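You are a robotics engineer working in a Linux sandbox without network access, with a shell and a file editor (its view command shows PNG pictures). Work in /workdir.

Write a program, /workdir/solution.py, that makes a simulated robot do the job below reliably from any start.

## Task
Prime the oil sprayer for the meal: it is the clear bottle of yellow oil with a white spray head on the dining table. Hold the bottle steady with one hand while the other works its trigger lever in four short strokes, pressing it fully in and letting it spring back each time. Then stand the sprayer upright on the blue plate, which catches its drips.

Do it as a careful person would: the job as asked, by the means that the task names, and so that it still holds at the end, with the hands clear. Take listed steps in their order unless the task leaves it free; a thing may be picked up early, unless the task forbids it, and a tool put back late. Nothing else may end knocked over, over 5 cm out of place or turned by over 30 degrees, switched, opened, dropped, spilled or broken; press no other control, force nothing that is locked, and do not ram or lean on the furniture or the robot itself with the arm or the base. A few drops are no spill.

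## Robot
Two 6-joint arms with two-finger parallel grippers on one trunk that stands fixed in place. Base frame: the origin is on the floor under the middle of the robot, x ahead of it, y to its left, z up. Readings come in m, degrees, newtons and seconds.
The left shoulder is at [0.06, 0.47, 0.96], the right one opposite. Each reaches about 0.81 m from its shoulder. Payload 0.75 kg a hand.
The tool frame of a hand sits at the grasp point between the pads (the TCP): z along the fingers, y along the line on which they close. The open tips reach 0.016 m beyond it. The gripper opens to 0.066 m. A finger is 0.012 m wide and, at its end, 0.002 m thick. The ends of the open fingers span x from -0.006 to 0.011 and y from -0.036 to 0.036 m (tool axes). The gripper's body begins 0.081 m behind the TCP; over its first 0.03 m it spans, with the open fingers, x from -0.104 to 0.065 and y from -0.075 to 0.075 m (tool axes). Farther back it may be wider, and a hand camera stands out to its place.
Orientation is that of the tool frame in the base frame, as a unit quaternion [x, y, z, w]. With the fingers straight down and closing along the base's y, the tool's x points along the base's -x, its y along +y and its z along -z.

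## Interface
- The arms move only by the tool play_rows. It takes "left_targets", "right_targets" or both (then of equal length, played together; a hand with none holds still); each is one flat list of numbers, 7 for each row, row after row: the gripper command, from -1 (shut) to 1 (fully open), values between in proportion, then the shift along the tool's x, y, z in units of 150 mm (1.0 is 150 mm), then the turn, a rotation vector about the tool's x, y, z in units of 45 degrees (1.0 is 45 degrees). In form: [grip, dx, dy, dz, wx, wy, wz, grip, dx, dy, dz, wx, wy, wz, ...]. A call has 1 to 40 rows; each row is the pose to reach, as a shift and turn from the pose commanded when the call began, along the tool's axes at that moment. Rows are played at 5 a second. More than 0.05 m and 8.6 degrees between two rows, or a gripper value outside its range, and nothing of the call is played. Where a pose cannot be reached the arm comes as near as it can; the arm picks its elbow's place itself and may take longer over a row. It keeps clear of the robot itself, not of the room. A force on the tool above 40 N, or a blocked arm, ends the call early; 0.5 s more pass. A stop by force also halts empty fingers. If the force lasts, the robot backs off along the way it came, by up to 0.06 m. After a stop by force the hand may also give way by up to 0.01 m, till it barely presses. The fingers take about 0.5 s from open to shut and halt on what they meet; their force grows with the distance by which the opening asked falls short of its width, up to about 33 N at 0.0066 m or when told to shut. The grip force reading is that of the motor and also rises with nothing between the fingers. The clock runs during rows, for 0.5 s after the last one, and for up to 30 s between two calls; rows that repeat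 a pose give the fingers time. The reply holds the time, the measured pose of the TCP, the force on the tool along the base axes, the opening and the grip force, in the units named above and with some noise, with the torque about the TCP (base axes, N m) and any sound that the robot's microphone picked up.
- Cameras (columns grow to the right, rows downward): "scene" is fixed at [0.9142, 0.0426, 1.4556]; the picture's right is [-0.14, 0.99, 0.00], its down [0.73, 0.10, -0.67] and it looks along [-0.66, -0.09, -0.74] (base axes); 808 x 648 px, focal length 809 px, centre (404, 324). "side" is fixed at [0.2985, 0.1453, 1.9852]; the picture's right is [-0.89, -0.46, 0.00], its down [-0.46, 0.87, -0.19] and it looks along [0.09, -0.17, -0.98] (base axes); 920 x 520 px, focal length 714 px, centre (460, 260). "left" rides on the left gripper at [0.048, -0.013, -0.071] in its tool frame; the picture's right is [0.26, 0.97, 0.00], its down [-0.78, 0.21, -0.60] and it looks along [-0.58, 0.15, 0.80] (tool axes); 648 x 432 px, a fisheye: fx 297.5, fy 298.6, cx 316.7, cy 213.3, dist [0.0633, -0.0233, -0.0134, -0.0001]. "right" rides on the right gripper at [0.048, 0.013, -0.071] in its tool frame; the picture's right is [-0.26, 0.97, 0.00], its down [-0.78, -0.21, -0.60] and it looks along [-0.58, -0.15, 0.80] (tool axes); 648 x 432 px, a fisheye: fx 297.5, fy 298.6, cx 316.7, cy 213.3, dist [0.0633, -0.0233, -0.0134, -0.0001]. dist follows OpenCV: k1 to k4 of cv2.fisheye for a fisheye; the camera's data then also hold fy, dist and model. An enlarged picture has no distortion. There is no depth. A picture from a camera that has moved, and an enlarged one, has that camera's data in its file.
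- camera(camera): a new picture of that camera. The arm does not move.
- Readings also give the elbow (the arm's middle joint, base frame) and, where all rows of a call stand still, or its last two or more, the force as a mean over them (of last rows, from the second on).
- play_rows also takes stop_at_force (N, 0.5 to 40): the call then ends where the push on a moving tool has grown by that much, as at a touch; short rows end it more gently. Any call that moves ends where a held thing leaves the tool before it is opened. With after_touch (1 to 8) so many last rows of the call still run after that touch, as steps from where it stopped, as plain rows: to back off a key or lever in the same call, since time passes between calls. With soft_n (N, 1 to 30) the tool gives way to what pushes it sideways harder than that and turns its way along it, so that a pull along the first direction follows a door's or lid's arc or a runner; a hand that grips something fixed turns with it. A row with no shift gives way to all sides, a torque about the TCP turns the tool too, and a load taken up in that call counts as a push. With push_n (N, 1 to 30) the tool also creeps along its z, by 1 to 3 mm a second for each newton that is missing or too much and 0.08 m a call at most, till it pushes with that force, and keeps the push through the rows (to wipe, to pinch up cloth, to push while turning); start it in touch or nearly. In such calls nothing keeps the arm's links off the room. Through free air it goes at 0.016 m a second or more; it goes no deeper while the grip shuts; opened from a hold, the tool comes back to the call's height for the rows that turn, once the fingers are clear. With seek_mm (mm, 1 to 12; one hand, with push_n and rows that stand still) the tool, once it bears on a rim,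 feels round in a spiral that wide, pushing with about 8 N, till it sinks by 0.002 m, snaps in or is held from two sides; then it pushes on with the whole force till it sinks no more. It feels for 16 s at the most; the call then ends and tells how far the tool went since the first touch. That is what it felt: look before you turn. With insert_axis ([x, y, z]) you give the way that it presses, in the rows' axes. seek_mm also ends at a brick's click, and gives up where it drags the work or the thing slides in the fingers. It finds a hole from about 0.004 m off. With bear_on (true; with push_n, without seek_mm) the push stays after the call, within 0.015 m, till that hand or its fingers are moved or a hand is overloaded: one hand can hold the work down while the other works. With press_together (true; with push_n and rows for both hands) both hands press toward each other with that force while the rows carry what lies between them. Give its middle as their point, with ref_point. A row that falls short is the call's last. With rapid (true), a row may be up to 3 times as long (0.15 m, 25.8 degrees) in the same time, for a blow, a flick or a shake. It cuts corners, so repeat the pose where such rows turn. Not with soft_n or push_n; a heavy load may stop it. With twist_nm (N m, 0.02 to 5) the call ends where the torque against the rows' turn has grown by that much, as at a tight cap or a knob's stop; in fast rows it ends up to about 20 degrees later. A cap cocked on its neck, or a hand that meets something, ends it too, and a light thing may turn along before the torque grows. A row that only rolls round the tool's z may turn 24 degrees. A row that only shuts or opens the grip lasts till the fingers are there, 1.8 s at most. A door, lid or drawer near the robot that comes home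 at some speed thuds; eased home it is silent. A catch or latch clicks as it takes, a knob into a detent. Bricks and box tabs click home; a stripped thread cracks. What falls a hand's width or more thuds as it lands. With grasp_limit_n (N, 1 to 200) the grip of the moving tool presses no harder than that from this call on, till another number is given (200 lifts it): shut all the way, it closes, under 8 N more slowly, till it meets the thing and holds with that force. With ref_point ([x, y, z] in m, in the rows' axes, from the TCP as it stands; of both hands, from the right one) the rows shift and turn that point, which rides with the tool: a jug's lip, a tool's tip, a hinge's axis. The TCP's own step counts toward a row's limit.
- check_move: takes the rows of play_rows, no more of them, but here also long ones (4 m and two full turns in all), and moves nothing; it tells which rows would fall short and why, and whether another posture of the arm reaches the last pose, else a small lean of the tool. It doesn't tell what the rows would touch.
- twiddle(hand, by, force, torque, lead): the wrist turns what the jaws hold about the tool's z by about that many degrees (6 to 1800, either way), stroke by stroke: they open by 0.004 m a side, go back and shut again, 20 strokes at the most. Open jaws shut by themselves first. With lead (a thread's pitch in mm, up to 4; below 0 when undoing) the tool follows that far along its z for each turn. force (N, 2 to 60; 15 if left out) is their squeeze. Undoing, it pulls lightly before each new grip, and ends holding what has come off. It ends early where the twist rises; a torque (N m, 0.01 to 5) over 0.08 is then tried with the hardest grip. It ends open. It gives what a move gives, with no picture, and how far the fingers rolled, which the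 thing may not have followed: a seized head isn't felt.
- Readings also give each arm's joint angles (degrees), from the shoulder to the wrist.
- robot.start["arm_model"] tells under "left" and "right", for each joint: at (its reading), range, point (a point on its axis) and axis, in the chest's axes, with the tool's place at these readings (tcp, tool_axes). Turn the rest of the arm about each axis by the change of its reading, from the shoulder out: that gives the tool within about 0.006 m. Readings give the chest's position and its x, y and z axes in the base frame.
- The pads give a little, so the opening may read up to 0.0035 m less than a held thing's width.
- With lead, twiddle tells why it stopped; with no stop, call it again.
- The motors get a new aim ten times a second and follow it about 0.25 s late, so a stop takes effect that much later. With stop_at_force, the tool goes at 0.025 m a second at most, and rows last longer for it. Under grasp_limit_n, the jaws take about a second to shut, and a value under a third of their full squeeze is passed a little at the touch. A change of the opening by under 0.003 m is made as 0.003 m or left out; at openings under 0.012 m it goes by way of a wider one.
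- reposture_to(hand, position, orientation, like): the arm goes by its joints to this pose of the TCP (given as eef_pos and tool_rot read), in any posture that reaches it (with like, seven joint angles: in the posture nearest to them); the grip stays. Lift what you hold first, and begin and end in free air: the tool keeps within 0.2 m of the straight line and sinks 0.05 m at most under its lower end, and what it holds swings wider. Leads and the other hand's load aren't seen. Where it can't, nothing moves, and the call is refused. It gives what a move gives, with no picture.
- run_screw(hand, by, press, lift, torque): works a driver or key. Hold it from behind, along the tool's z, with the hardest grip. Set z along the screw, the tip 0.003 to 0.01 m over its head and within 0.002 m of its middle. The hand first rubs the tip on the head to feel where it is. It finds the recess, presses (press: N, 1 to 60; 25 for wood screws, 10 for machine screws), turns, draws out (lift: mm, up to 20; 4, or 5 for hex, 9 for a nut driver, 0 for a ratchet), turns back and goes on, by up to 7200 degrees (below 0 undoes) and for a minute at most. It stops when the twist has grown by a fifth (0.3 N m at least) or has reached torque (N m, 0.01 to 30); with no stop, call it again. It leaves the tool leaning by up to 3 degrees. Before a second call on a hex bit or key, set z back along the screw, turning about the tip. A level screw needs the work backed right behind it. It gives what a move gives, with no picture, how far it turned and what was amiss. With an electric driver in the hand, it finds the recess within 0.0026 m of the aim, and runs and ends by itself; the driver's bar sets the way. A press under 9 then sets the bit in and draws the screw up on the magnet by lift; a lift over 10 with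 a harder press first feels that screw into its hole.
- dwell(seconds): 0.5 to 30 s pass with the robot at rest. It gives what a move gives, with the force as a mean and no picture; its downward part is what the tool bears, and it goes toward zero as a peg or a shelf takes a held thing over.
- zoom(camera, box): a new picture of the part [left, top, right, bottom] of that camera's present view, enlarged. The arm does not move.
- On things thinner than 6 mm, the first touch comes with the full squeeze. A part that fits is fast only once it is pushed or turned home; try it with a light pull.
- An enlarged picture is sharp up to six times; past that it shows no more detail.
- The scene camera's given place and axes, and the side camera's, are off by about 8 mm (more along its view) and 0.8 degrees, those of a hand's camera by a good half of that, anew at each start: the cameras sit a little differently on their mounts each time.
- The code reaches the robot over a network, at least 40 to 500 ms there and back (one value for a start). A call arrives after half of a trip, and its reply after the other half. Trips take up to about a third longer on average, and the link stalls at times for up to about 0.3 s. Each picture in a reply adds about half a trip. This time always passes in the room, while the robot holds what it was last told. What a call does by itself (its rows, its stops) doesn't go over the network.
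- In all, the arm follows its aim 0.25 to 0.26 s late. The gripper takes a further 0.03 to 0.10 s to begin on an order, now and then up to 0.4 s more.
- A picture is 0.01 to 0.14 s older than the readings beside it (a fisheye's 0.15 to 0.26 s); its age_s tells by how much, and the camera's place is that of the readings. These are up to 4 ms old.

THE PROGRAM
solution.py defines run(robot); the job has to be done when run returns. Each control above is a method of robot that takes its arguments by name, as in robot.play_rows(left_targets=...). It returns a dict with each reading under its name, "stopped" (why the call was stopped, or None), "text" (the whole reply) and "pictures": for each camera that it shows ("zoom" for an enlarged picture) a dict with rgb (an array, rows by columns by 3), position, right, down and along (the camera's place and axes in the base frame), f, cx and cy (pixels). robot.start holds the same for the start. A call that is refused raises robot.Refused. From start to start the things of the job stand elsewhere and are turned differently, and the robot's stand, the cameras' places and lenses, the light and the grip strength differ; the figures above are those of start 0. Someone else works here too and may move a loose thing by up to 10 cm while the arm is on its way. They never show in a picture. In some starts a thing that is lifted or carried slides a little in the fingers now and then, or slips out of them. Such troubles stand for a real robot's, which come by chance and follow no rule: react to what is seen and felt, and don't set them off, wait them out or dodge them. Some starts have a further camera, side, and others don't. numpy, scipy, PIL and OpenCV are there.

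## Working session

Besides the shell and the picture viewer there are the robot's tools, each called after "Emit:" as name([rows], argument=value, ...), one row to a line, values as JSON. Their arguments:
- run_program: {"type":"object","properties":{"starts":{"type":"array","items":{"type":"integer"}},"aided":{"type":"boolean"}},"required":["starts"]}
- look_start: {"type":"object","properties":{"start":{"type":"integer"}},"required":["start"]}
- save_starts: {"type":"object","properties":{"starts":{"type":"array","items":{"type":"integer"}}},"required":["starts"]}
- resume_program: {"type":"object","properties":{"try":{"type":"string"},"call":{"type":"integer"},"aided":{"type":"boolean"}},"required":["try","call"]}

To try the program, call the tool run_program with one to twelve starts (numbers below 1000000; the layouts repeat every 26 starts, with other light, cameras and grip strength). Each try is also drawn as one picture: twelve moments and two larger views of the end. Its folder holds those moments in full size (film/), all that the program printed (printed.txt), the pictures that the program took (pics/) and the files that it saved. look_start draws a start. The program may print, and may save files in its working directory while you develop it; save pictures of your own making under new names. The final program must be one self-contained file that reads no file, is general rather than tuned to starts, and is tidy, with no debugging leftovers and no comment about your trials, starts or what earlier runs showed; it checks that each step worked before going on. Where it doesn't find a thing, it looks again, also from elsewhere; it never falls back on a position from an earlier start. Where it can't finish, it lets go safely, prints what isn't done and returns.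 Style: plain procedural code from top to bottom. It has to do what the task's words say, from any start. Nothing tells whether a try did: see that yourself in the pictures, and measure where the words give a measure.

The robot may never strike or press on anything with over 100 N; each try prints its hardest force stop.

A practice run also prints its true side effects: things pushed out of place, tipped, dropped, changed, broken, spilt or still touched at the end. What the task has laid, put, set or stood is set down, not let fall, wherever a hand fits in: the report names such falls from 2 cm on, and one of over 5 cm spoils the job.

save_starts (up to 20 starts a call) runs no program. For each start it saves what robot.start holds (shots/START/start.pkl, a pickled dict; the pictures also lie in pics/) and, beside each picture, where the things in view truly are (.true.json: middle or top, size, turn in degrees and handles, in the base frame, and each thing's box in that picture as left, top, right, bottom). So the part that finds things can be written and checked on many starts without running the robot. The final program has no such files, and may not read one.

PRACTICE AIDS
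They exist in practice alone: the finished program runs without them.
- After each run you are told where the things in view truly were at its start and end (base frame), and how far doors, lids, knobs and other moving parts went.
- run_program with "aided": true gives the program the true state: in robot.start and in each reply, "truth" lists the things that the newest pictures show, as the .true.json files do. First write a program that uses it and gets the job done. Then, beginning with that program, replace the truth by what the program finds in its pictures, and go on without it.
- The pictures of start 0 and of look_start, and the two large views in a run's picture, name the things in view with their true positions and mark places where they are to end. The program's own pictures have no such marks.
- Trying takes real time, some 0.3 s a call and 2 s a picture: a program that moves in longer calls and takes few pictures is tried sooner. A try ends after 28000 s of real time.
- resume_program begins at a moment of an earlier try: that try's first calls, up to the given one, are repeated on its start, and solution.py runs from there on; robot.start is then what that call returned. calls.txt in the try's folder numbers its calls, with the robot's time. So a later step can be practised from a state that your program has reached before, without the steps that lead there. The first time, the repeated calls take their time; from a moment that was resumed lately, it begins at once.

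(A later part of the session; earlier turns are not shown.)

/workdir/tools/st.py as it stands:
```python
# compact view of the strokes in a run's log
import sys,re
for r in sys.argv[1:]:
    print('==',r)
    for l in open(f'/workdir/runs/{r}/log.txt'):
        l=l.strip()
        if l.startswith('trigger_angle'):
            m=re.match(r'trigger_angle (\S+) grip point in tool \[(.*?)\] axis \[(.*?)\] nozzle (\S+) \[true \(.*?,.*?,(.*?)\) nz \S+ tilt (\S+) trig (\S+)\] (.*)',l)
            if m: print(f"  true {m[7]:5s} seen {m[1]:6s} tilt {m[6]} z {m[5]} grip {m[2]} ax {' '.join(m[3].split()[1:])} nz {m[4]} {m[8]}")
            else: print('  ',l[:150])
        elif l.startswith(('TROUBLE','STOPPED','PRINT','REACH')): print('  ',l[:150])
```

Emit:
run_program(starts=[21,15,5,2,22,11], aided=true)

```text
start 21: the program ran to its end; ended at 276 s after 155 calls; force stops 0; side effects: none; picture: runs/031_start21/film.png
truly, at the start (base frame, m): oil sprayer middle [0.675, -0.129, 0.87], turned -8.0 degrees; oil sprayer trigger middle [0.638, -0.125, 0.943], turned to -0.0 degrees (shut 0.0, open 20.0); side plate middle [0.508, -0.008, 0.761], turned 6.0 degrees
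truly, at the end (base frame, m): oil sprayer middle [0.504, 0.005, 0.875], turned -7.0 degrees; oil sprayer trigger middle [0.467, 0.01, 0.948], turned to -0.0 degrees (shut 0.0, open 20.0); side plate middle [0.508, -0.008, 0.761], turned 6.0 degrees; mug middle [0.624, -0.417, 0.798], turned -110.0 degrees
truly, parts that move: oil sprayer trigger turns from 0 (shut) to 20 (open) degrees: -0 at the start, -0 to 20 on the way, -0 at the end
The sprayer is primed and stands on the blue plate.

start 15: the program ran to its end; ended at 695 s after 352 calls; force stops 1, the hardest at 40 N; side effects: oil sprayer tipped; oil sprayer was not pressed home; picture: runs/031_start15/film.png
truly, at the start (base frame, m): oil sprayer middle [0.543, -0.187, 0.87], turned 145.0 degrees; oil sprayer trigger middle [0.574, -0.209, 0.943], turned to -0.0 degrees (shut 0.0, open 20.0); side plate middle [0.56, 0.07, 0.761], turned 90.0 degrees; mug middle [0.674, -0.367, 0.798], turned -110.0 degrees
truly, at the end (base frame, m): oil sprayer middle [0.525, 0.007, 0.797], turned -13.0 degrees; oil sprayer trigger middle [0.507, 0.085, 0.779], turned to -0.0 degrees (shut 0.0, open 20.0); side plate middle [0.56, 0.071, 0.761], turned 89.0 degrees
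truly, parts that move: oil sprayer trigger turns from 0 (shut) to 20 (open) degrees: -0 at the start, -0 to 20 on the way, -0 at the end
Starting again: the left hand does not get to its goal
Starting again: the left hand does not get to its goal
Starting again: the trigger has not sprung back
Starting again: the left arm was stopped on its way: stopped (left hand): the force on the tool passed its limit at 40 N (the readings are from after the stop); the commanded pose is now the measured one
Starting again: the sprayer is not where it was
Starting again: the sprayer is not where it was
Starting again: the sprayer is not where it was
Starting again: the sprayer is not where it was
Not done: the sprayer is not seen standing on the blue plate.

start 5: the program ran to its end; ended at 261 s after 136 calls; force stops 0; side effects: none; picture: runs/031_start5/film.png
truly, at the start (base frame, m): oil sprayer middle [0.627, -0.172, 0.87], turned 152.0 degrees; oil sprayer trigger middle [0.66, -0.19, 0.943], turned to -0.0 degrees (shut 0.0, open 20.0); side plate middle [0.51, 0.12, 0.761], turned 90.0 degrees; mug middle [0.624, -0.317, 0.798], turned -110.0 degrees
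truly, at the end (base frame, m): oil sprayer middle [0.506, 0.122, 0.875], turned -37.0 degrees; oil sprayer trigger middle [0.476, 0.144, 0.948], turned to -0.0 degrees (shut 0.0, open 20.0); side plate middle [0.51, 0.12, 0.761], turned 90.0 degrees
truly, parts that move: oil sprayer trigger turns from 0 (shut) to 20 (open) degrees: -0 at the start, -0 to 20 on the way, -0 at the end
The sprayer is primed and stands on the blue plate.

start 2: the program ran to its end; ended at 378 s after 205 calls; force stops 0; side effects: none; picture: runs/031_start2/film.png
truly, at the start (base frame, m): oil sprayer middle [0.59, -0.208, 0.87], turned 71.0 degrees; oil sprayer trigger middle [0.578, -0.243, 0.943], turned to -0.0 degrees (shut 0.0, open 20.0); side plate middle [0.509, 0.045, 0.761], turned -89.0 degrees; mug middle [0.624, -0.367, 0.798], turned -110.0 degrees
truly, at the end (base frame, m): oil sprayer middle [0.519, 0.04, 0.875], turned 11.0 degrees; oil sprayer trigger middle [0.483, 0.032, 0.948], turned to -0.0 degrees (shut 0.0, open 20.0); side plate middle [0.509, 0.045, 0.761], turned -89.0 degrees
truly, parts that move: oil sprayer trigger turns from 0 (shut) to 20 (open) degrees: -0 at the start, -0 to 20 on the way, -0 at the end
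Starting again: the trigger does not point to the side of the holding hand
Starting again: the free hand does not see the held sprayer
The sprayer is primed and stands on the blue plate.

start 22: the program ran to its end; ended at 404 s after 205 calls; force stops 0; side effects: none; picture: runs/031_start22/film.png
truly, at the start (base frame, m): oil sprayer middle [0.517, -0.038, 0.87], turned -87.0 degrees; oil sprayer trigger middle [0.515, -0.001, 0.943], turned to -0.0 degrees (shut 0.0, open 20.0); side plate middle [0.488, 0.249, 0.761], turned 93.0 degrees
truly, at the end (base frame, m): oil sprayer middle [0.489, 0.246, 0.875], turned -2.0 degrees; oil sprayer trigger middle [0.451, 0.247, 0.948], turned to -0.0 degrees (shut 0.0, open 20.0); side plate middle [0.488, 0.249, 0.761], turned 93.0 degrees
truly, parts that move: oil sprayer trigger turns from 0 (shut) to 20 (open) degrees: -0 at the start, -0 to 20 on the way, -0 at the end
Starting again: the bottle has slid in the fingers
The sprayer is primed and stands on the blue plate.

start 11: the program ran to its end; ended at 247 s after 121 calls; force stops 0; side effects: none; picture: runs/031_start11/film.png
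truly, at the start (base frame, m): oil sprayer middle [0.536, -0.176, 0.87], turned -169.0 degrees; oil sprayer trigger middle [0.573, -0.169, 0.943], turned to -0.0 degrees (shut 0.0, open 20.0); side plate middle [0.478, 0.054, 0.761], turned -90.0 degrees; mug middle [0.624, -0.367, 0.798], turned -110.0 degrees
truly, at the end (base frame, m): oil sprayer middle [0.472, 0.04, 0.875], turned -171.0 degrees; oil sprayer trigger middle [0.509, 0.046, 0.948], turned to -0.0 degrees (shut 0.0, open 20.0); side plate middle [0.478, 0.054, 0.761], turned -90.0 degrees
truly, parts that move: oil sprayer trigger turns from 0 (shut) to 20 (open) degrees: -0 at the start, -0 to -0 on the way, -0 at the end
Starting again: the free hand does not see the held sprayer
Starting again: the sprayer is not where it was
Starting again: the sprayer is not where it was
Starting again: the sprayer is not where it was
Starting again: the sprayer is not where it was
Not done: 4 of the 4 strokes are missing.
```

```bash
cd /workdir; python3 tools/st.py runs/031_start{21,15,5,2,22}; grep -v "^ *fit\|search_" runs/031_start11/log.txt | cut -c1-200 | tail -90
```

```text
== runs/031_start21
<grasp grip point in tool [-1.5  0.2 -2. ] axis [-55.3   0.5 -14.8] nozzle -92.2 shift [ 0.033 -0.014 -0.007] [true (0.474,-0.172,0.750) nz -4 tilt 0 trig -0.0]
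>draw_in #49
>carry #49 [0.448 0.048 0.75 ] 97.5
  drive r [ 0.487 -0.172  0.888] F[ 0 -1 -7] o0.0566 err [-2.  -0.7 -2.9] [-0.3  0.3  0.4] t95.7 [true (0.472,-0.173,0.784) nz -4 tilt 1 trig -0.0]
  hold grip point in tool [-1.4  0.3 -2.1] axis [-55.4   0.5 -14.7] nozzle -92.3 z0.785 [true (0.472,-0.173,0.784) nz -4 tilt 1 trig -0.0]
  drive r [ 0.487 -0.129  0.892] F[-3  0 -5] o0.0566 err [-0.1  0.7  1.4] [-0.2 -0.  -0.1] t99.0 [true (0.472,-0.130,0.789) nz -2 tilt 0 trig -0.0]
  hold grip point in tool [-1.5  0.3 -2. ] axis [-55.4   0.6 -14.8] nozzle -92.3 z0.789 [true (0.472,-0.130,0.789) nz -2 tilt 0 trig -0.0]
  drive r [ 0.485 -0.086  0.892] F[-8 -2 -4] o0.0566 err [-0.6  1.3  1.1] [0.2 0.  0. ] t102.3 [true (0.469,-0.087,0.788) nz 1 tilt 0 trig -0.0]
  hold grip point in tool [-1.6  0.4 -1.9] axis [-55.3   0.6 -14.8] nozzle -92.3 z0.789 [true (0.470,-0.087,0.788) nz 1 tilt 0 trig -0.0]
  drive r [ 0.483 -0.043  0.89 ] F[ 9  5 -6] o0.0566 err [-0.7  2.2 -0.6] [ 0.  -0.3  0.2] t105.7 [true (0.467,-0.045,0.786) nz 4 tilt 0 trig -0.0]
  hold grip point in tool [-1.5  0.3 -2. ] axis [-55.4   0.5 -14.7] nozzle -92.3 z0.787 [true (0.467,-0.045,0.786) nz 4 tilt 0 trig -0.0]
  drive r [ 0.481 -0.003  0.892] F[-15  -8  -1] o0.0561 err [-0.9  0.6  1.7] [ 0.  -0.   0.1] t109.0 [true (0.466,-0.007,0.781) nz 7 tilt 1 trig -0.0]
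  hold grip point in tool [ 4.8  0.3 -2.7] axis [-55.5  -0.1 -14.3] nozzle -92.2 z0.784 [true (0.466,-0.007,0.781) nz 7 tilt 1 trig -0.0]
  drive r [0.48  0.042 0.896] F[11  6 -5] o0.0561 err [-0.3  0.6 -0.4] [0.1 0.2 0.1] t112.4 [true (0.464,0.037,0.784) nz 10 tilt 1 trig -0.0]
  burden 2.152 eased [1.6 1.2 0. ] shoulder 54.7 -> 54.9
  hold grip point in tool [ 4.9  0.3 -2.8] axis [-55.5  -0.1 -14.2] nozzle -92.1 z0.788 [true (0.464,0.037,0.784) nz 10 tilt 1 trig -0.0]
>survey #61
<survey foot [0.446 0.045 0.75 ] nz 8 plate [0.46  0.064 0.75 ] obst 27 [true (0.464,0.036,0.784) nz 9 tilt 1 trig -0.0]
>prime #63
  >approach_trigger #63 left -92.129
    travel l [0.533 0.171 1.161] F[-14   3  -4] o0.066 err [1.4 0.5 2.9] q[16.5, 12.1, 0.0, 83.8, -103.5, -51.8, 66.4] t119.5
    travel l [0.496 0.182 0.938] F[2 0 5] o0.066 err [1.4 1.1 0.8] q[16.4, 23.6, 0.0, 101.5, -103.4, -52.0, 66.5] t120.7
    drive l [0.496 0.151 0.939] F[-4  2 -1] o0.066 err [-1.6 -0.2 -2.3] [ 0.2  0.4 -0.2] t124.9 [true (0.464,0.036,0.783) nz 9 tilt 1 trig -0.0]
PRINT Starting again: the free hand does not see the held sprayer
>withdraw #68 left
  drive l [0.479 0.239 0.939] F[ 0  0 -3] o0.066 err [ 0.1  0.1 -0.2] [-0.  -0.1  0.2] t128.9 [true (0.464,0.036,0.783) nz 9 tilt 1 trig -0.0]
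  travel l [0.487 0.238 1.14 ] F[ 1 -2 -8] o0.066 err [ 0.2 -0.2  1.9] q[5.4, 8.9, 0.0, 101.8, -83.7, -73.1, 46.9] t130.3
>straighten #70
  hold grip point in tool [ 4.8  0.3 -2.8] axis [-55.5  -0.1 -14.2] nozzle -92.2 z0.787 [true (0.464,0.036,0.783) nz 9 tilt 1 trig -0.0]
>set_down #71
  drive r [0.48  0.042 0.886] F[14 10 -6] o0.0561 err [ 0.2 -0.   0.5] [-0.2 -0.1  0.1] t133.3 [true (0.464,0.036,0.774) nz 9 tilt 1 trig -0.0]
  drive r [0.479 0.042 0.874] F[-1 -1 -5] o0.0561 err [-0.4 -0.  -1.1] [0.1 0.  0.1] t135.3 [true (0.464,0.036,0.762) nz 9 tilt 1 trig -0.0]
  drive r [0.481 0.042 0.866] F[-2 -3 -2] o0.0561 err [1.3 1.  1.2] [ 0.2 -0.3  0.2] t137.4 [true (0.466,0.037,0.755) nz 9 tilt 0 trig -0.0]
  drive r [0.481 0.044 0.866] F[2 0 2] o0.0561 err [ 1.8  2.  11.1] [ 0.9 -0.2 -0.1] t139.6 [true (0.466,0.038,0.755) nz 9 tilt 0 trig -0.0]
  drive r [0.483 0.044 0.866] F[-5 -6  7] o0.0561 err [ 3.5  2.2 20.9] [ 1.9 -0.2 -0.6] t142.4 [true (0.468,0.039,0.755) nz 9 tilt 0 trig -0.0]
  travel r [0.483 0.044 0.866] F[-8 -4  2] o0.0561 err [0.  0.2 0. ] q[35.8, 59.1, 0.0, 60.2, -89.1, -57.7, 63.5] t143.3
  set_grip r [0.483 0.044 0.866] F[-7 -5  1] o0.066 [true (0.468,0.039,0.755) nz 9 tilt 0 trig -0.0]
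>withdraw #78 right
  drive r [ 0.494 -0.046  0.863] F[ 7  4 -3] o0.066 err [ 0.2 -0.5 -3.1] [-0.3 -0.1 -0.1] t148.2 [true (0.468,0.039,0.755) nz 9 tilt 0 trig -0.0]
  travel r [ 0.506 -0.039  1.062] F[-2 -3 -8] o0.066 err [ 0.4  0.7 -2.2] q[27.0, 36.0, 0.0, 70.2, -89.9, -65.2, 54.3] t149.4
>survey #80
  travel r [ 0.298 -0.284  1.188] F[ 9  6 10] o0.066 err [-2.8 -2.6  6.9] q[40.0, -19.2, 0.0, 87.1, -3.0, 92.5, 10.0] t153.3
  travel l [0.3   0.283 1.189] F[ 2 -1 -8] o0.066 err [-1.6  1.8  7.3] q[40.1, -19.0, 0.0, 86.7, -3.2, 92.6, 10.1] t157.4
<survey foot [0.444 0.041 0.75 ] nz 4 plate [0.458 0.064 0.75 ] obst 22 [true (0.468,0.039,0.755) nz 9 tilt 0 trig -0.0]
plan_grasp namespace(hand='right', grasp=(95), foot=array([0.4460481 , 0.04796404, 0.75      ]), direction=(97.5), final=True, cost=(0.9181892278314145))
>grasp #85 right 95
  travel r [ 0.491 -0.082  1.09 ] F[-18  -7  -4] o0.066 err [ 1.5 -0.2  0.5] q[25.8, 21.3, 0.0, 81.3, -103.9, -56.0, 61.1] t167.8
  travel r [ 0.457 -0.098  0.882] F[4 1 5] o0.066 err [1.3 0.3 0.1] q[25.9, 35.5, 0.0, 93.0, -104.1, -56.1, 61.0] t168.9
PRINT Starting again: the sprayer is not where it was
>withdraw #88 right
  drive r [ 0.466 -0.188  0.882] F[ 0  0 -2] o0.066 err [ 1.2 -0.5  0.1] [ 0.1 -0.1 -0. ] t173.0 [true (0.468,0.039,0.755) nz 9 tilt 0 trig -0.0]
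  travel r [ 0.504 -0.177  1.078] F[-1 -2 -7] o0.066 err [-1.8 -0.2  1.9] q[14.8, 16.3, 0.0, 88.4, -108.2, -63.3, 54.3] t174.2
>survey #90
  travel r [ 0.299 -0.283  1.188] F[ 1  0 -8] o0.066 err [-2.2 -2.   7.1] q[39.9, -18.9, 0.0, 86.7, -3.0, 92.8, 9.9] t178.1
<survey foot [0.443 0.041 0.75 ] nz 8 plate [0.458 0.064 0.75 ] obst 24 [true (0.468,0.039,0.755) nz 9 tilt 0 trig -0.0]
plan_grasp namespace(hand='right', grasp=(95), foot=array([0.4460481 , 0.04796404, 0.75      ]), direction=(97.5), final=True, cost=(2.0091528386138378))
>grasp #94 right 95
  travel r [ 0.491 -0.082  1.091] F[-13  -5  -2] o0.066 err [1.8 0.  1.6] q[26.0, 21.1, 0.0, 81.4, -103.6, -55.7, 60.7] t188.4
  travel r [ 0.458 -0.099  0.883] F[4 3 4] o0.066 err [ 2.2 -0.6  0.6] q[25.8, 35.5, 0.0, 92.8, -104.3, -56.2, 61.1] t189.6
PRINT Starting again: the sprayer is not where it was
>withdraw #97 right
  drive r [ 0.464 -0.188  0.882] F[ 0  1 -2] o0.066 err [-1.4 -0.1 -0.9] [-0.   0.1 -0.1] t193.7 [true (0.468,0.039,0.755) nz 9 tilt 0 trig -0.0]
  travel r [ 0.507 -0.178  1.079] F[-2  2 -8] o0.066 err [ 1.  -0.4  2.1] q[14.7, 16.7, 0.0, 87.4, -108.8, -63.4, 55.0] t194.8
>survey #99
  travel r [ 0.298 -0.283  1.188] F[ 1  0 -9] o0.066 err [-2.7 -2.1  7.1] q[40.2, -19.0, 0.0, 86.8, -3.3, 92.7, 10.2] t198.7
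<survey foot [0.444 0.041 0.75 ] nz 4 plate [0.46  0.064 0.75 ] obst 104 [true (0.468,0.039,0.755) nz 9 tilt 0 trig -0.0]
plan_grasp namespace(hand='right', grasp=(95), foot=array([0.44800959, 0.04799281, 0.75      ]), direction=(97.5), final=True, cost=(2.3627582861159238))
>grasp #103 right 95
  travel r [ 0.492 -0.083  1.09 ] F[-14  -5  -3] o0.066 err [ 2.2 -0.6  1.1] q[25.8, 21.3, 0.0, 81.2, -104.0, -56.1, 61.0] t210.9
  travel r [ 0.457 -0.098  0.883] F[4 1 4] o0.066 err [0.7 0.  0.8] q[25.9, 35.4, 0.0, 93.1, -103.9, -56.1, 61.0] t212.1
PRINT Starting again: the sprayer is not where it was
>withdraw #106 right
  drive r [ 0.466 -0.188  0.882] F[10  2 -2] o0.066 err [ 2.  -0.1 -0.6] [0.1 0.1 0. ] t216.2 [true (0.468,0.039,0.755) nz 9 tilt 0 trig -0.0]
  travel r [ 0.504 -0.178  1.079] F[-2 -1 -7] o0.066 err [-0.7 -0.1  1.3] q[14.7, 16.4, 0.0, 88.4, -107.9, -63.5, 54.5] t217.4
>survey #108
  travel r [ 0.299 -0.283  1.189] F[  1  -1 -10] o0.066 err [-2.5 -2.1  7.4] q[40.2, -18.9, 0.0, 86.6, -3.3, 92.9, 10.1] t221.2
<survey foot [0.444 0.041 0.75 ] nz 8 plate [0.46  0.064 0.75 ] obst 98 [true (0.468,0.039,0.755) nz 9 tilt 0 trig -0.0]
plan_grasp namespace(hand='right', grasp=(95), foot=array([0.44800959, 0.04799281, 0.75      ]), direction=(97.5), final=True, cost=(3.453406506845653))
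>grasp #112 right 95
  travel r [ 0.491 -0.082  1.089] F[-17  -7  -4] o0.066 err [1.6 0.3 0.1] q[25.9, 21.4, 0.0, 81.2, -103.7, -56.1, 60.8] t233.3
  travel r [ 0.457 -0.098  0.883] F[5 2 4] o0.066 err [1.3 0.2 0.9] q[25.9, 35.5, 0.0, 92.9, -104.1, -56.2, 61.1] t234.4
PRINT Starting again: the sprayer is not where it was
>withdraw #115 right
  drive r [ 0.465 -0.188  0.882] F[ 1  1 -2] o0.066 err [ 0.7 -0.4 -0.8] [-0.2 -0.1 -0.2] t238.6 [true (0.468,0.039,0.755) nz 9 tilt 0 trig -0.0]
  travel r [ 0.505 -0.177  1.079] F[-2 -1 -7] o0.066 err [-0.8 -0.2  1.9] q[14.8, 16.4, 0.0, 88.3, -108.0, -63.4, 54.6] t239.7
>survey #117
  travel r [ 0.3   -0.284  1.19 ] F[ 4  1 -3] o0.066 err [-1.6 -2.3  8.9] q[39.9, -19.2, 0.0, 86.7, -3.1, 92.4, 10.1] t243.6
<survey foot [0.444 0.041 0.75 ] nz 4 plate [0.458 0.064 0.75 ] obst 96 [true (0.468,0.039,0.755) nz 9 tilt 0 trig -0.0]
PRINT Not done: 4 of the 4 strokes are missing.
END calls 121 cpu 69.0 [true (0.468,0.039,0.755) nz 9 tilt 0 trig -0.0]Traceback (most recent call last):
  File "/workdir/tools/st.py", line 5, in <module>
    for l in open(f'/workdir/runs/{r}/log.txt'):
             ~~~~^^^^^^^^^^^^^^^^^^^^^^^^^^^^^^
FileNotFoundError: [Errno 2] No such file or directory: '/workdir/runs/runs/031_start21/log.txt'
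```

```bash
cd /workdir; grep -n "fit \[" runs/031_start11/log.txt | tail -8 | cut -c1-200; cat tools/hv.py; python3 tools/st.py 031_start{21,15,5,2,22}
```

```text
95:  fit [27] foot [0.4809 0.0342 0.7804] lean [-0.5  1.8] nz 5.4 q [0.65, 0.54, 1.24]
106:    fit [30] foot [0.4357 0.0508 0.7623] lean [ 0.9 -4.1] nz 5.4 q [0.58, 0.47, 1.18]
108:    fit [31] foot [ 0.4452 -0.0061  0.7794] lean [-4.4  3.5] nz 5.5 q [0.0, 0.59, 0.53]
114:  fit [32] foot [0.4806 0.0337 0.7795] lean [-0.4  1.9] nz 5.2 q [0.64, 0.57, 1.22]
139:  fit [36] foot [0.4896 0.0426 0.741 ] lean [-0.8 -2.7] nz 4.0 q [0.35, 0.47, 1.11]
155:  fit [40] foot [0.4886 0.0417 0.7376] lean [-0.8 -3. ] nz 8.0 q [0.36, 0.47, 1.09]
171:  fit [44] foot [0.4901 0.0443 0.7392] lean [-1.  -3.6] nz 4.0 q [0.36, 0.44, 1.12]
187:  fit [48] foot [0.4865 0.0382 0.736 ] lean [-0.2 -1. ] nz 8.0 q [0.34, 0.4, 1.06]
# hv.py run:idx ... : pictures with the last fit that the program made in them (-r: refit with the present source)
import sys; sys.path.insert(0,'/workdir/tools')
from common import *
S=load_src(); ims=[]; np.set_printoptions(suppress=True); args=[a for a in sys.argv[1:] if a[0]!='-']
for a in args:
    r,i=a.split(':'); e=run_data('/workdir/runs/'+r)[int(i)]; v=view_of(S,e); f,nz=true_foot(e['truth'])
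    F=max(e['fits'],key=lambda F:S.merit(F['result'])) if e.get('fits') else None
    p=S.upright(f,nz) if not F else S.fit_sprayer(v,F['start'],*F['args']) if '-r' in sys.argv else F['result']
    print(a,e['tag'],np.round(p['foot']-f,3),np.round(np.degrees(p['axes'][:2,2]),1),{k:round(float(x),2) for k,x in p.get('quality',{}).items()})
    if '-y' in sys.argv: v=dict(v,rgb=np.repeat(v['yellow'][...,None],3,2))
    im=draw(S,v,p,('oil','head')); 
    if e['cam']=='scene':
        c=np.clip(S.project(v,f+[0,0,.1]).astype(int),[162,108],v['size']-[162,108]); im=cv2.resize(im[c[1]-108:c[1]+108,c[0]-162:c[0]+162],None,fx=2,fy=2)
    cv2.putText(im,a,(5,425),0,.5,(0,255,0),1); ims.append(im)
montage(ims,min(2 if len(ims)<5 else 3,len(ims)),'/tmp/a.png')
== 031_start21
  true -0.0  seen 1.0    tilt 1 z 0.793 grip 0.7 0.2 0.7 ax 0.4 -14.6 nz 93.8 [45] push 8.0 F [3.0, 5.0] o0.057
  true 17.6  seen 18.5   tilt 1 z 0.795 grip  0.7 -0.   0.4 ax -0. -14.6 nz 94.4 [46] push 8.0 F [15.0, 8.0] o0.0573
  true 18.3  seen 19.25  tilt 1 z 0.795 grip  0.6 -0.   0.3 ax -0.3 -14.5 nz 94.8 [47] push 10.0 F [13.0, 15.0] o0.057
  true 19.1  seen 20.0   tilt 1 z 0.795 grip  0.4 -0.1  0.2 ax -0.8 -14.3 nz 95.3 [48] push 12.0 F [14.0, 12.0] o0.0573
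  true 20.0  seen 21.0   tilt 2 z 0.795 grip  0.2 -0.2  0.1 ax -1.3 -14.2 nz 95.7 [49] push 14.0 F [19.0, 20.0] o0.0573
  true -0.0  seen 2.5    tilt 0 z 0.794 grip  0.1 -0.1  0.2 ax -1.4 -14.3 nz 95.6 [50] push 14.0 F [10.0, 4.0] o0.0573
  true 20.0  seen 21.0   tilt 2 z 0.795 grip  0.1 -0.1  0.2 ax -1.6 -14. nz 96.0 [51] push 14.0 F [16.0, 15.0] o0.0573
  true -0.0  seen 2.75   tilt 1 z 0.794 grip  0.2 -0.2 -0.  ax -1.6 -14. nz 96.0 [52] push 14.0 F [8.0, 11.0] o0.0573
  true 20.0  seen 21.0   tilt 2 z 0.795 grip  0.1 -0.1  0.2 ax -1.7 -14. nz 96.3 [53] push 14.0 F [9.0, 13.0] o0.0573
  true -0.0  seen 3.0    tilt 1 z 0.794 grip  0.2 -0.1  0.  ax -1.6 -14.1 nz 96.0 [54] push 14.0 F [4.0, 5.0] o0.0573
  true 20.0  seen 21.0   tilt 2 z 0.794 grip  0.  -0.1  0.2 ax -1.7 -14. nz 96.4 [55] push 14.0 F [19.0, 13.0] o0.0573
  true -0.0  seen 2.75   tilt 1 z 0.794 grip  0.1 -0.1  0.1 ax -1.7 -14.2 nz 96.0 [56] push 14.0 F [9.0, 6.0] o0.0573
   PRINT The sprayer is primed and stands on the blue plate.
== 031_start15
  true -0.0  seen -1.0   tilt 2 z 0.799 grip 0.6 0.1 0.6 ax 0.4 -15.4 nz 85.6 [34] push 8.0 F [0.0, 4.0] o0.0575
   REACH left hand out of reach, approached as far as the arm can: row 1 (row 1: joint 2 at its end (1 is at the shoulder); short by 0.015 m and 0.0 degr
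  true 11.2  seen 11.25  tilt 4 z 0.797 grip 0.7 0.  0.2 ax 0.2 -17. nz 86.2 [35] push 8.0 F [5.0, 10.0] o0.0573
  true 10.5  seen 9.75   tilt 4 z 0.796 grip  0.  -0.3 -0.8 ax -1.9 -17.1 nz 87.4 [36] push 10.1 F [5.0, 12.0] o0.0571
  true 13.5  seen 12.75  tilt 5 z 0.796 grip -0.2 -0.4 -1.1 ax -2.6 -17. nz 87.4 [37] push 13.2 F [13.0, 14.0] o0.0571
  true 15.0  seen 14.25  tilt 6 z 0.798 grip -0.3 -0.4 -1.3 ax -3.2 -16.8 nz 87.2 [38] push 16.1 F [22.0, 23.0] o0.0575
  true 20.0  seen 20.0   tilt 6 z 0.797 grip -0.3 -0.4 -1.4 ax -3.4 -16.1 nz 87.7 [39] push 18.9 F [11.0, 22.0] o0.0575
  true 20.0  seen 20.0   tilt 6 z 0.796 grip -0.5 -0.5 -1.5 ax -4.2 -15.3 nz 88.4 [40] push 20.9 F [14.0, 25.0] o0.0576
  true -0.0  seen 0.25   tilt 5 z 0.796 grip -0.7 -0.4 -1.5 ax -4.1 -15.8 nz 89.4 [41] push 20.9 F [12.0, 11.0] o0.0576
  true 20.0  seen 20.25  tilt 5 z 0.798 grip -0.6 -0.4 -1.5 ax -4.2 -15. nz 90.2 [42] push 20.9 F [14.0, 23.0] o0.0576
  true -0.0  seen 2.25   tilt 4 z 0.798 grip -0.7 -0.4 -1.5 ax -4.1 -15.7 nz 90.9 [43] push 20.9 F [11.0, 9.0] o0.0576
   REACH left hand out of reach, approached as far as the arm can: row 1 (row 1: joint 2 at its end (1 is at the shoulder); short by 0.005 m and 1.0 degr
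   PRINT Starting again: the left hand does not get to its goal
  true -0.0  seen 0.75   tilt 1 z 0.793 grip -1.3  0.3 -0.6 ax 0.8 -15. nz 94.0 [61] push 20.9 F [4.0, 4.0] o0.057
   REACH left hand out of reach, approached as far as the arm can: row 2 (row 2: joint 2 at its end (1 is at the shoulder); short by 0.005 m and 0.0 degr
   REACH left hand out of reach, approached as far as the arm can: row 2 (row 2: joint 2 at its end (1 is at the shoulder); short by 0.004 m and 1.0 degr
  true 20.0  seen 20.25  tilt 7 z 0.793 grip -2.4 -0.5 -2.8 ax -4.1 -18.1 nz 95.9 [62] push 20.9 F [12.0, 27.0] o0.058
  true 20.0  seen 20.25  tilt 7 z 0.793 grip -2.5 -0.5 -2.8 ax -4.3 -18. nz 96.5 [63] push 22.9 F [26.0, 33.0] o0.0576
  true -0.0  seen 2.0    tilt 7 z 0.791 grip -2.6 -0.6 -3.  ax -4.4 -18.6 nz 97.2 [64] push 22.9 F [9.0, 8.0] o0.0576
   REACH left hand out of reach, approached as far as the arm can: row 2 (row 2: joint 2 at its end (1 is at the shoulder); short by 0.012 m and 1.0 degr
   PRINT Starting again: the left hand does not get to its goal
  true -0.0  seen 1.0    tilt 0 z 0.792 grip -0.8  0.2 -1.5 ax 0.8 -14.9 nz 96.7 [83] push 22.9 F [5.0, 5.0] o0.0568
   REACH left hand out of reach, approached as far as the arm can: row 2 (row 2: joint 2 at its end (1 is at the shoulder); short by 0.005 m and 0.0 degr
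  true 20.0  seen 20.0   tilt 12 z 0.789 grip -1.6 -1.  -5.4 ax -5.8 -22.7 nz 98.6 [84] push 22.9 F [16.0, 29.0] o0.0585
  true 20.0  seen 19.75  tilt 13 z 0.788 grip -2.2 -1.2 -5.9 ax -8. -22.1 nz 99.5 [85] push 24.9 F [16.0, 26.0] o0.0598
   REACH left hand out of reach, approached as far as the arm can: row 1 (row 1: joint 2 at its end (1 is at the shoulder); short by 0.008 m and 2.0 degr
  true 20.0  seen 19.75  tilt 13 z 0.788 grip -2.6 -1.2 -5.9 ax -8. -22.3 nz 99.2 [86] push 24.9 F [16.0, 16.0] o0.0597
   PRINT Starting again: the trigger has not sprung back
   STOPPED reposture_to stopped (left hand): the force on the tool passed its limit at 40 N (the readings are from after the stop); the commanded pose is
   PRINT Starting again: the left arm was stopped on its way: stopped (left hand): the force on the tool passed its limit at 40 N (the readings are from 
   PRINT Starting again: the sprayer is not where it was
   PRINT Starting again: the sprayer is not where it was
   PRINT Starting again: the sprayer is not where it was
   PRINT Starting again: the sprayer is not where it was
   PRINT Not done: the sprayer is not seen standing on the blue plate.
== 031_start5
  true -0.0  seen 1.0    tilt 1 z 0.783 grip -3.4  0.  -0.5 ax 0.3 -15.9 nz 87.6 [35] push 8.0 F [4.0, 4.0] o0.0577
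  true 19.4  seen 19.5   tilt 1 z 0.784 grip -3.4  0.  -0.1 ax 0.4 -15.7 nz 87.6 [36] push 8.0 F [15.0, 12.0] o0.0577
  true 20.0  seen 20.5   tilt 2 z 0.785 grip -3.6 -0.  -0.3 ax -0.2 -15.7 nz 87.8 [37] push 10.0 F [24.0, 12.0] o0.0577
  true -0.0  seen 1.25   tilt 2 z 0.783 grip -3.6 -0.1 -1.2 ax -0.4 -17.6 nz 88.2 [38] push 10.0 F [15.0, 7.0] o0.0577
  true 20.0  seen 20.75  tilt 2 z 0.783 grip -3.5 -0.1 -1.4 ax -0.4 -18.1 nz 88.4 [39] push 10.0 F [13.0, 15.0] o0.0577
  true -0.0  seen 1.5    tilt 4 z 0.782 grip -3.4 -0.1 -1.8 ax -0.5 -19.7 nz 89.0 [40] push 10.0 F [15.0, 5.0] o0.0577
  true 20.0  seen 20.75  tilt 5 z 0.782 grip -3.2 -0.2 -2.2 ax -0.7 -20.7 nz 89.6 [41] push 10.0 F [12.0, 13.0] o0.0577
  true -0.0  seen 1.5    tilt 7 z 0.780 grip -2.9 -0.3 -2.8 ax -1.1 -22.9 nz 89.4 [42] push 10.0 F [18.0, 5.0] o0.0574
  true 20.0  seen 20.25  tilt 8 z 0.781 grip -3.  -0.4 -2.9 ax -1.3 -22.9 nz 89.0 [43] push 10.0 F [13.0, 14.0] o0.0574
  true 20.0  seen 20.25  tilt 8 z 0.781 grip -2.8 -0.5 -3.2 ax -1.9 -23. nz 88.8 [44] push 12.0 F [15.0, 16.0] o0.0574
  true -0.0  seen 0.0    tilt 9 z 0.780 grip -3.1 -0.5 -3.6 ax -2.1 -24.1 nz 88.6 [45] push 12.0 F [5.0, 8.0] o0.0574
   PRINT The sprayer is primed and stands on the blue plate.
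== 031_start2
   PRINT Starting again: the trigger does not point to the side of the holding hand
   PRINT Starting again: the free hand does not see the held sprayer
  true -0.0  seen 0.5    tilt 1 z 0.794 grip  0.2 -0.1 -1.8 ax 0.4 -15.4 nz -90.1 [63] push 8.0 F [4.0, 6.0] o0.057
  true 16.5  seen 14.5   tilt 1 z 0.796 grip  0.2 -0.2 -1.9 ax 0.3 -15.4 nz -88.5 [64] push 8.0 F [13.0, 7.0] o0.057
  true 18.4  seen 18.0   tilt 1 z 0.796 grip  0.2 -0.2 -2.  ax 0.3 -15.4 nz -88.0 [65] push 10.0 F [6.0, 16.0] o0.057
  true 20.0  seen 20.0   tilt 2 z 0.796 grip  0.2 -0.2 -2.  ax 0.3 -15.5 nz -87.8 [66] push 12.0 F [21.0, 9.0] o0.057
  true 20.0  seen 19.75  tilt 2 z 0.795 grip  0.1 -0.1 -2.1 ax 0.6 -15.4 nz -87.3 [67] push 14.0 F [17.0, 23.0] o0.057
  true -0.0  seen -4.0   tilt 2 z 0.794 grip  0.1  0.1 -2.1 ax 0.9 -15.9 nz -87.1 [68] push 14.0 F [5.0, 11.0] o0.0567
  true 20.0  seen 19.25  tilt 2 z 0.795 grip  0.1  0.  -2.1 ax 0.9 -15.9 nz -87.0 [69] push 14.0 F [24.0, 21.0] o0.0567
  true 20.0  seen 19.5   tilt 2 z 0.795 grip -0.   0.1 -2.3 ax 1.2 -15.9 nz -87.4 [70] push 16.0 F [20.0, 16.0] o0.057
  true -0.0  seen -2.75  tilt 2 z 0.793 grip -0.1  0.2 -2.4 ax 1.4 -15.9 nz -87.1 [71] push 16.0 F [16.0, 13.0] o0.0567
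  true 20.0  seen 19.5   tilt 3 z 0.794 grip -0.1  0.1 -2.4 ax 1.4 -15.8 nz -87.4 [72] push 16.0 F [13.0, 22.0] o0.057
  true -0.0  seen -2.25  tilt 2 z 0.793 grip -0.2  0.1 -2.4 ax 1.5 -15.9 nz -87.5 [73] push 16.0 F [4.0, 12.0] o0.0567
  true 20.0  seen 19.5   tilt 3 z 0.794 grip -0.2  0.1 -2.5 ax 1.5 -15.9 nz -87.5 [74] push 16.0 F [22.0, 26.0] o0.057
  true -0.0  seen -3.0   tilt 2 z 0.794 grip -0.2  0.2 -2.4 ax 1.6 -15.9 nz -87.2 [75] push 16.0 F [3.0, 5.0] o0.057
   PRINT The sprayer is primed and stands on the blue plate.
== 031_start22
  true -0.0  seen -3.0   tilt 1 z 0.790 grip -1.6  0.1 -0.  ax -0.1 -15.3 nz -93.1 [37] push 8.0 F [7.0, 11.0] o0.0576
  true 14.2  seen 13.75  tilt 4 z 0.790 grip -2.3 -0.1  0.1 ax 0.6 -16.4 nz -93.4 [38] push 8.0 F [11.0, 4.0] o0.0576
  true 14.5  seen 14.0   tilt 4 z 0.790 grip -2.5 -0.  -0.1 ax 1. -16.4 nz -93.6 [39] push 10.0 F [9.0, 17.0] o0.0576
  true 15.8  seen 15.25  tilt 4 z 0.790 grip -2.6  0.  -0.4 ax 1.3 -16.5 nz -93.5 [40] push 12.0 F [21.0, 24.0] o0.0576
  true 18.6  seen 18.25  tilt 4 z 0.790 grip -2.8  0.2 -0.8 ax 1.8 -16.7 nz -93.7 [41] push 14.0 F [15.0, 19.0] o0.0576
  true 20.0  seen 19.75  tilt 4 z 0.790 grip -2.9  0.4 -1.3 ax 2.3 -17. nz -94.2 [42] push 16.0 F [11.0, 23.0] o0.0576
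  true 20.0  seen 20.0   tilt 5 z 0.790 grip -3.   0.4 -1.8 ax 3.1 -17. nz -94.3 [43] push 18.0 F [21.0, 22.0] o0.0579
  true -0.0  seen 1.0    tilt 5 z 0.789 grip -3.2  0.4 -1.5 ax 3.3 -17.2 nz -95.1 [44] push 18.0 F [11.0, 2.0] o0.0579
  true 20.0  seen 15.5   tilt 8 z 0.792 grip -3.9  2.1 -0.5 ax 6.3 -15.5 nz -96.4 [45] push 18.0 F [22.0, 33.0] o0.0588
  true 20.0  seen 19.0   tilt 9 z 0.792 grip -5.1  0.9 -0.8 ax 6.8 -15.3 nz -96.7 [46] push 20.4 F [30.0, 21.0] o0.0594
  true 20.0  seen 19.0   tilt 10 z 0.792 grip -5.8  1.2 -0.9 ax 7.8 -15.3 nz -97.0 [47] push 22.4 F [27.0, 33.0] o0.0597
  true -0.0  seen 5.5    tilt 10 z 0.789 grip -5.2  2.4 -1.4 ax 9.4 -16.9 nz -97.6 [48] push 22.4 F [12.0, 5.0] o0.06
  true 20.0  seen 18.75  tilt 15 z 0.792 grip -7.3  2.4 -3.  ax 11.9 -17.5 nz -98.5 [49] push 22.4 F [26.0, 16.0] o0.0624
  true -0.0  seen 7.75   tilt 14 z 0.790 grip -7.2  2.2 -3.4 ax 12.1 -18.1 nz -98.8 [50] push 22.4 F [3.0, 5.0] o0.0624
   PRINT Starting again: the bottle has slid in the fingers
  true -0.0  seen -3.0   tilt 1 z 0.792 grip -1.3 -0.1 -0.2 ax -0.4 -14.8 nz -97.1 [69] push 22.4 F [5.0, 7.0] o0.0582
  true 20.0  seen 16.75  tilt 9 z 0.792 grip -4.5  2.3 -1.1 ax 8. -13.5 nz -99.2 [70] push 22.4 F [28.0, 13.0] o0.0597
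  true 20.0  seen 16.75  tilt 10 z 0.792 grip -5.   2.4 -1.2 ax 8.7 -13.5 nz -99.3 [71] push 24.6 F [26.0, 26.0] o0.06
  true 20.0  seen 18.75  tilt 11 z 0.792 grip -5.8  1.9 -1.8 ax 9.6 -13.5 nz -99.2 [72] push 26.0 F [27.0, 15.0] o0.0609
  true -0.0  seen 2.75   tilt 10 z 0.791 grip -5.5  2.9 -1.9 ax 10.9 -13.2 nz -99.5 [73] push 26.0 F [11.0, 3.0] o0.0609
   PRINT The sprayer is primed and stands on the blue plate.
```

```bash
cd /workdir; python3 tools/hv.py 031_start11:30 031_start11:31 031_start11:36 031_start11:40; grep -v "search_" runs/031_start15/log.txt | cut -c1-230 | grep -n "" | sed -n '95,150p'
```

```text
031_start11:30 prime/approach_trigger [-0.028  0.014 -0.021] [ 0.9 -4.1] {'oil': 0.58, 'head': 0.47, 'match': 1.18}
031_start11:31 prime/approach_trigger [-0.019 -0.042 -0.004] [-4.4  3.5] {'oil': 0.0, 'head': 0.59, 'match': 0.53}
031_start11:36 grasp [ 0.022  0.003 -0.014] [-0.8 -2.7] {'oil': 0.35, 'head': 0.47, 'match': 1.11}
031_start11:40 grasp [ 0.021  0.002 -0.017] [-0.8 -3. ] {'oil': 0.36, 'head': 0.47, 'match': 1.09}
95:    travel l [0.548 0.019 1.159] F[ 1 -2  3] o0.066 err [ 0.6 -0.1  6. ] q[28.2, 50.0, 0.0, 19.2, -117.0, -69.8, 83.9] t157.7
96:    travel l [0.548 0.019 1.159] F[ 1 -2  3] o0.066 err [ 0.6 -0.1  6. ] q[28.2, 50.0, 0.0, 19.2, -117.0, -69.8, 83.9] t157.7
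97:    travel l [0.505 0.044 0.954] F[-2  1  2] o0.066 err [ 1.4  1.7 14.3] q[28.0, 45.5, 0.0, 58.8, -117.2, -69.5, 83.2] t159.4
98:    fit [31] foot [ 0.5715 -0.1026  0.806 ] lean [-3.  -5.1] nz 165.4 q [0.7, 0.59, 1.47]
99:    drive l [0.511 0.006 0.968] F[-14   6  -1] o0.066 err [ -0.1  -2.1 -14.4] [ 0.6  1.3 -0.2] t164.5 [true (0.546,-0.108,0.799) nz 162 tilt 2 trig -0.0]
100:    drive l [0.51  0.007 0.976] F[ 9 -4 -3] o0.066 err [-0.9 -0.9 -7.1] [ 0.2  0.4 -0.2] t166.5 [true (0.546,-0.108,0.799) nz 162 tilt 2 trig -0.0]
101:    drive l [0.51  0.008 0.98 ] F[ 5 -2 -4] o0.066 err [-0.5 -0.6 -3.4] [ 0.1  0.3 -0.1] t168.6 [true (0.546,-0.108,0.799) nz 162 tilt 2 trig -0.0]
102:    fit [32] foot [ 0.554  -0.0993  0.786 ] lean [-0.1 -4.2] nz 165.4 q [0.81, 0.61, 1.04]
103:    drive l [ 0.494 -0.032  0.971] F[-17  11  -1] o0.066 err [-1.9 -0.9  4.2] [-0.3 -0.2 -0.3] t171.9 [true (0.546,-0.108,0.799) nz 162 tilt 2 trig -0.0]
104:    drive l [ 0.495 -0.032  0.969] F[-4  1  0] o0.066 err [-0.9 -1.2  1.6] [-0.  -0.1 -0.1] t174.0 [true (0.546,-0.108,0.799) nz 162 tilt 2 trig -0.0]
105:    fit [33] foot [ 0.5574 -0.1106  0.7846] lean [-1.8 -0.5] nz 165.4 q [0.79, 0.44, 1.09]
106:    set_grip l [ 0.495 -0.032  0.969] F[0 0 0] o0.0 [true (0.546,-0.108,0.799) nz 162 tilt 2 trig -0.0]
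107:  <approach_trigger [ 0.4802 -0.1097  0.9654]
108:  trigger_angle -1.0 grip point in tool [0.6 0.1 0.6] axis [-55.2   0.4 -15.4] nozzle 85.6 [true (0.546,-0.108,0.799) nz 162 tilt 2 trig -0.0] [34] push 8.0 F [0.0, 4.0] o0.0575 
109:  drive l [ 0.477 -0.109  0.958] F[-6  7 -3] o0.0 err [-3.6  1.2 -7.3] [0.4 0.4 0. ] t181.5 [true (0.546,-0.108,0.799) nz 162 tilt 2 trig -0.0]
110:  REACH left hand out of reach, approached as far as the arm can: row 1 (row 1: joint 2 at its end (1 is at the shoulder); short by 0.015 m and 0.0 degrees)
111:  drive l [ 0.477 -0.109  0.959] F[-5  6 -1] o0.0 err [-3.4  1.1 -6.9] [0.4 0.3 0. ] t182.5 [true (0.546,-0.108,0.799) nz 162 tilt 2 trig -0.0]
112:  drive l [ 0.478 -0.109  0.965] F[ 16 -12  -6] o0.0 err [-2.6  0.8 -0.8] [-0.1  0.2  0.2] t184.6 [true (0.546,-0.108,0.799) nz 162 tilt 2 trig -0.0]
113:  >stroke #83 left 1.0
114:    trigger_angle 11.25 grip point in tool [0.7 0.  0.2] axis [-54.7   0.2 -17. ] nozzle 86.2 [true (0.547,-0.111,0.797) nz 162 tilt 4 trig 11.2] [35] push 8.0 F [5.0, 10.0] o0.0573 
115:    trigger_angle 9.75 grip point in tool [ 0.  -0.3 -0.8] axis [-54.6  -1.9 -17.1] nozzle 87.4 [true (0.546,-0.111,0.796) nz 164 tilt 4 trig 10.5] [36] push 10.1 F [5.0, 12.0] o0.0571 
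116:    trigger_angle 12.75 grip point in tool [-0.2 -0.4 -1.1] axis [-54.7  -2.6 -17. ] nozzle 87.4 [true (0.545,-0.110,0.796) nz 164 tilt 5 trig 13.5] [37] push 13.2 F [13.0, 14.0] o0.0571 
117:    trigger_angle 14.25 grip point in tool [-0.3 -0.4 -1.3] axis [-54.7  -3.2 -16.8] nozzle 87.2 [true (0.547,-0.110,0.798) nz 164 tilt 6 trig 15.0] [38] push 16.1 F [22.0, 23.0] o0.0575 
118:    trigger_angle 20.0 grip point in tool [-0.3 -0.4 -1.4] axis [-54.9  -3.4 -16.1] nozzle 87.7 [true (0.545,-0.109,0.797) nz 164 tilt 6 trig 20.0] [39] push 18.9 F [11.0, 22.0] o0.0575 
119:    trigger_angle 20.0 grip point in tool [-0.5 -0.5 -1.5] axis [-55.   -4.2 -15.3] nozzle 88.4 [true (0.545,-0.109,0.796) nz 164 tilt 6 trig 20.0] [40] push 20.9 F [14.0, 25.0] o0.0576 
120:  trigger_angle 0.25 grip point in tool [-0.7 -0.4 -1.5] axis [-54.9  -4.1 -15.8] nozzle 89.4 [true (0.544,-0.110,0.796) nz 165 tilt 5 trig -0.0] [41] push 20.9 F [12.0, 11.0] o0.0576 
121:  drive l [ 0.474 -0.112  0.98 ] F[-7  5  0] o0.0 err [-9.   3.7 11.4] [-0.8 -0.8 -0.4] t207.8 [true (0.545,-0.110,0.797) nz 165 tilt 5 trig -0.0]
122:  drive l [ 0.475 -0.111  0.985] F[-8  4  1] o0.0 err [-7.6  4.6 16.6] [-0.4 -0.9 -0.1] t209.9 [true (0.545,-0.110,0.798) nz 164 tilt 5 trig -0.0]
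123:  drive l [ 0.476 -0.111  0.981] F[-2  2  2] o0.0 err [-7.   4.2 12.4] [-1.  -0.5 -0.1] t211.9 [true (0.545,-0.110,0.798) nz 164 tilt 5 trig -0.0]
124:  drive l [ 0.476 -0.11   0.972] F[-10   8   1] o0.0 err [-7.   5.   3.4] [ 0.1 -0.2 -0.1] t214.0 [true (0.546,-0.110,0.798) nz 164 tilt 5 trig -0.0]
125:  drive l [ 0.476 -0.11   0.971] F[ 7 -5 -1] o0.0 err [-6.7  4.9  2. ] [-0.  -0.   0.1] t216.1 [true (0.546,-0.110,0.799) nz 164 tilt 5 trig -0.0]
126:  >stroke #102 left 1.0
127:    trigger_angle 20.25 grip point in tool [-0.6 -0.4 -1.5] axis [-55.1  -4.2 -15. ] nozzle 90.2 [true (0.545,-0.109,0.798) nz 164 tilt 5 trig 20.0] [42] push 20.9 F [14.0, 23.0] o0.0576 
128:  trigger_angle 2.25 grip point in tool [-0.7 -0.4 -1.5] axis [-55.   -4.1 -15.7] nozzle 90.9 [true (0.545,-0.110,0.798) nz 165 tilt 4 trig -0.0] [43] push 20.9 F [11.0, 9.0] o0.0576 
129:  REACH left hand out of reach, approached as far as the arm can: row 1 (row 1: joint 2 at its end (1 is at the shoulder); short by 0.005 m and 1.0 degrees)
130:  drive l [ 0.477 -0.11   0.974] F[ 2 -2  0] o0.0 err [-4.9  7.   3.9] [-0.  -0.2  0.4] t223.4 [true (0.545,-0.110,0.797) nz 164 tilt 5 trig -0.0]
131:  drive l [ 0.475 -0.111  0.98 ] F[ 6 -5  0] o0.0 err [-7.5  5.8  9.8] [-0.7 -0.6 -0.3] t225.4 [true (0.545,-0.110,0.798) nz 164 tilt 5 trig -0.0]
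132:  drive l [ 0.475 -0.111  0.985] F[ 3 -2  1] o0.0 err [-7.   5.5 15. ] [-0.5 -0.6 -0.1] t227.7 [true (0.546,-0.110,0.798) nz 164 tilt 5 trig -0.0]
133:  drive l [ 0.476 -0.111  0.971] F[-9  8  0] o0.0 err [-6.3  6.2  1.5] [ 0.1 -0.  -0. ] t229.7 [true (0.546,-0.110,0.799) nz 164 tilt 5 trig -0.0]
134:  drive l [ 0.476 -0.111  0.98 ] F[ 6 -5 -1] o0.0 err [-6.   5.5 10.8] [-0.5 -0.6  0.2] t232.0 [true (0.546,-0.110,0.799) nz 164 tilt 5 trig -0.0]
135:PRINT Starting again: the left hand does not get to its goal
136:>withdraw #111 left
137:  drive l [ 0.5   -0.025  0.982] F[-10   4  -4] o0.0 err [ 2.9 -1.4  1.1] [ 0.1  0.2 -0.2] t235.5 [true (0.546,-0.110,0.799) nz 164 tilt 5 trig -0.0]
138:  travel l [ 0.5   -0.027  1.182] F[-3  2 -1] o0.0 err [  1.4  -2.  -10.7] q[32.1, 57.4, 0.0, 13.7, -92.6, -69.9, 68.1] t237.2
139:  set_grip l [ 0.498 -0.026  1.19 ] F[1 1 2] o0.0656 [true (0.547,-0.110,0.799) nz 164 tilt 5 trig -0.0]
140:>straighten #114
141:  fit [44] foot [ 0.5256 -0.0963  0.7963] lean [ 2.5 -1. ] nz 170.2 q [0.74, 0.62, 1.3]
142:  hold grip point in tool [-0.7 -0.3 -1.5] axis [-55.   -3.9 -15.7] nozzle 90.8 z0.792 [true (0.547,-0.110,0.799) nz 164 tilt 5 trig -0.0]
143:>set_down #115
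144:  drive r [ 0.531 -0.097  0.898] F[ 7  3 -3] o0.0575 err [ 0.7 -0.   0.4] [-0.1 -0.2 -0.2] t242.7 [true (0.547,-0.111,0.790) nz 164 tilt 4 trig -0.0]
145:  drive r [ 0.53  -0.097  0.886] F[ 3  1 -4] o0.0575 err [-0.2 -0.2 -1.5] [-0.   0.3 -0.2] t245.0 [true (0.546,-0.111,0.778) nz 164 tilt 5 trig -0.0]
146:  drive r [ 0.529 -0.097  0.876] F[ 5  2 -4] o0.0575 err [-1.2 -0.1 -1.4] [-0.1  0.   0.1] t247.2 [true (0.546,-0.111,0.768) nz 164 tilt 4 trig -0.0]
147:  drive r [ 0.53  -0.097  0.865] F[ 6  3 -4] o0.0575 err [-0.7  0.1 -1.9] [ 0.   0.5 -0.1] t249.5 [true (0.546,-0.110,0.757) nz 164 tilt 5 trig -0.0]
148:  drive r [ 0.529 -0.097  0.857] F[-4 -2 -3] o0.0575 err [-1.3  0.3  0.3] [0.  0.2 0.3] t251.7 [true (0.545,-0.110,0.749) nz 164 tilt 4 trig -0.0]
149:  drive r [ 0.531 -0.094  0.857] F[4 2 0] o0.0575 err [0.6 2.5 9.8] [ 0.8 -0.6  0.1] t254.2 [true (0.547,-0.108,0.750) nz 164 tilt 3 trig -0.0]
150:  drive r [ 0.532 -0.091  0.856] F[8 4 6] o0.0573 err [ 1.2  6.3 19.1] [ 1.7 -1.2  0.3] t257.3 [true (0.548,-0.104,0.750) nz 163 tilt 2 trig -0.0]
```

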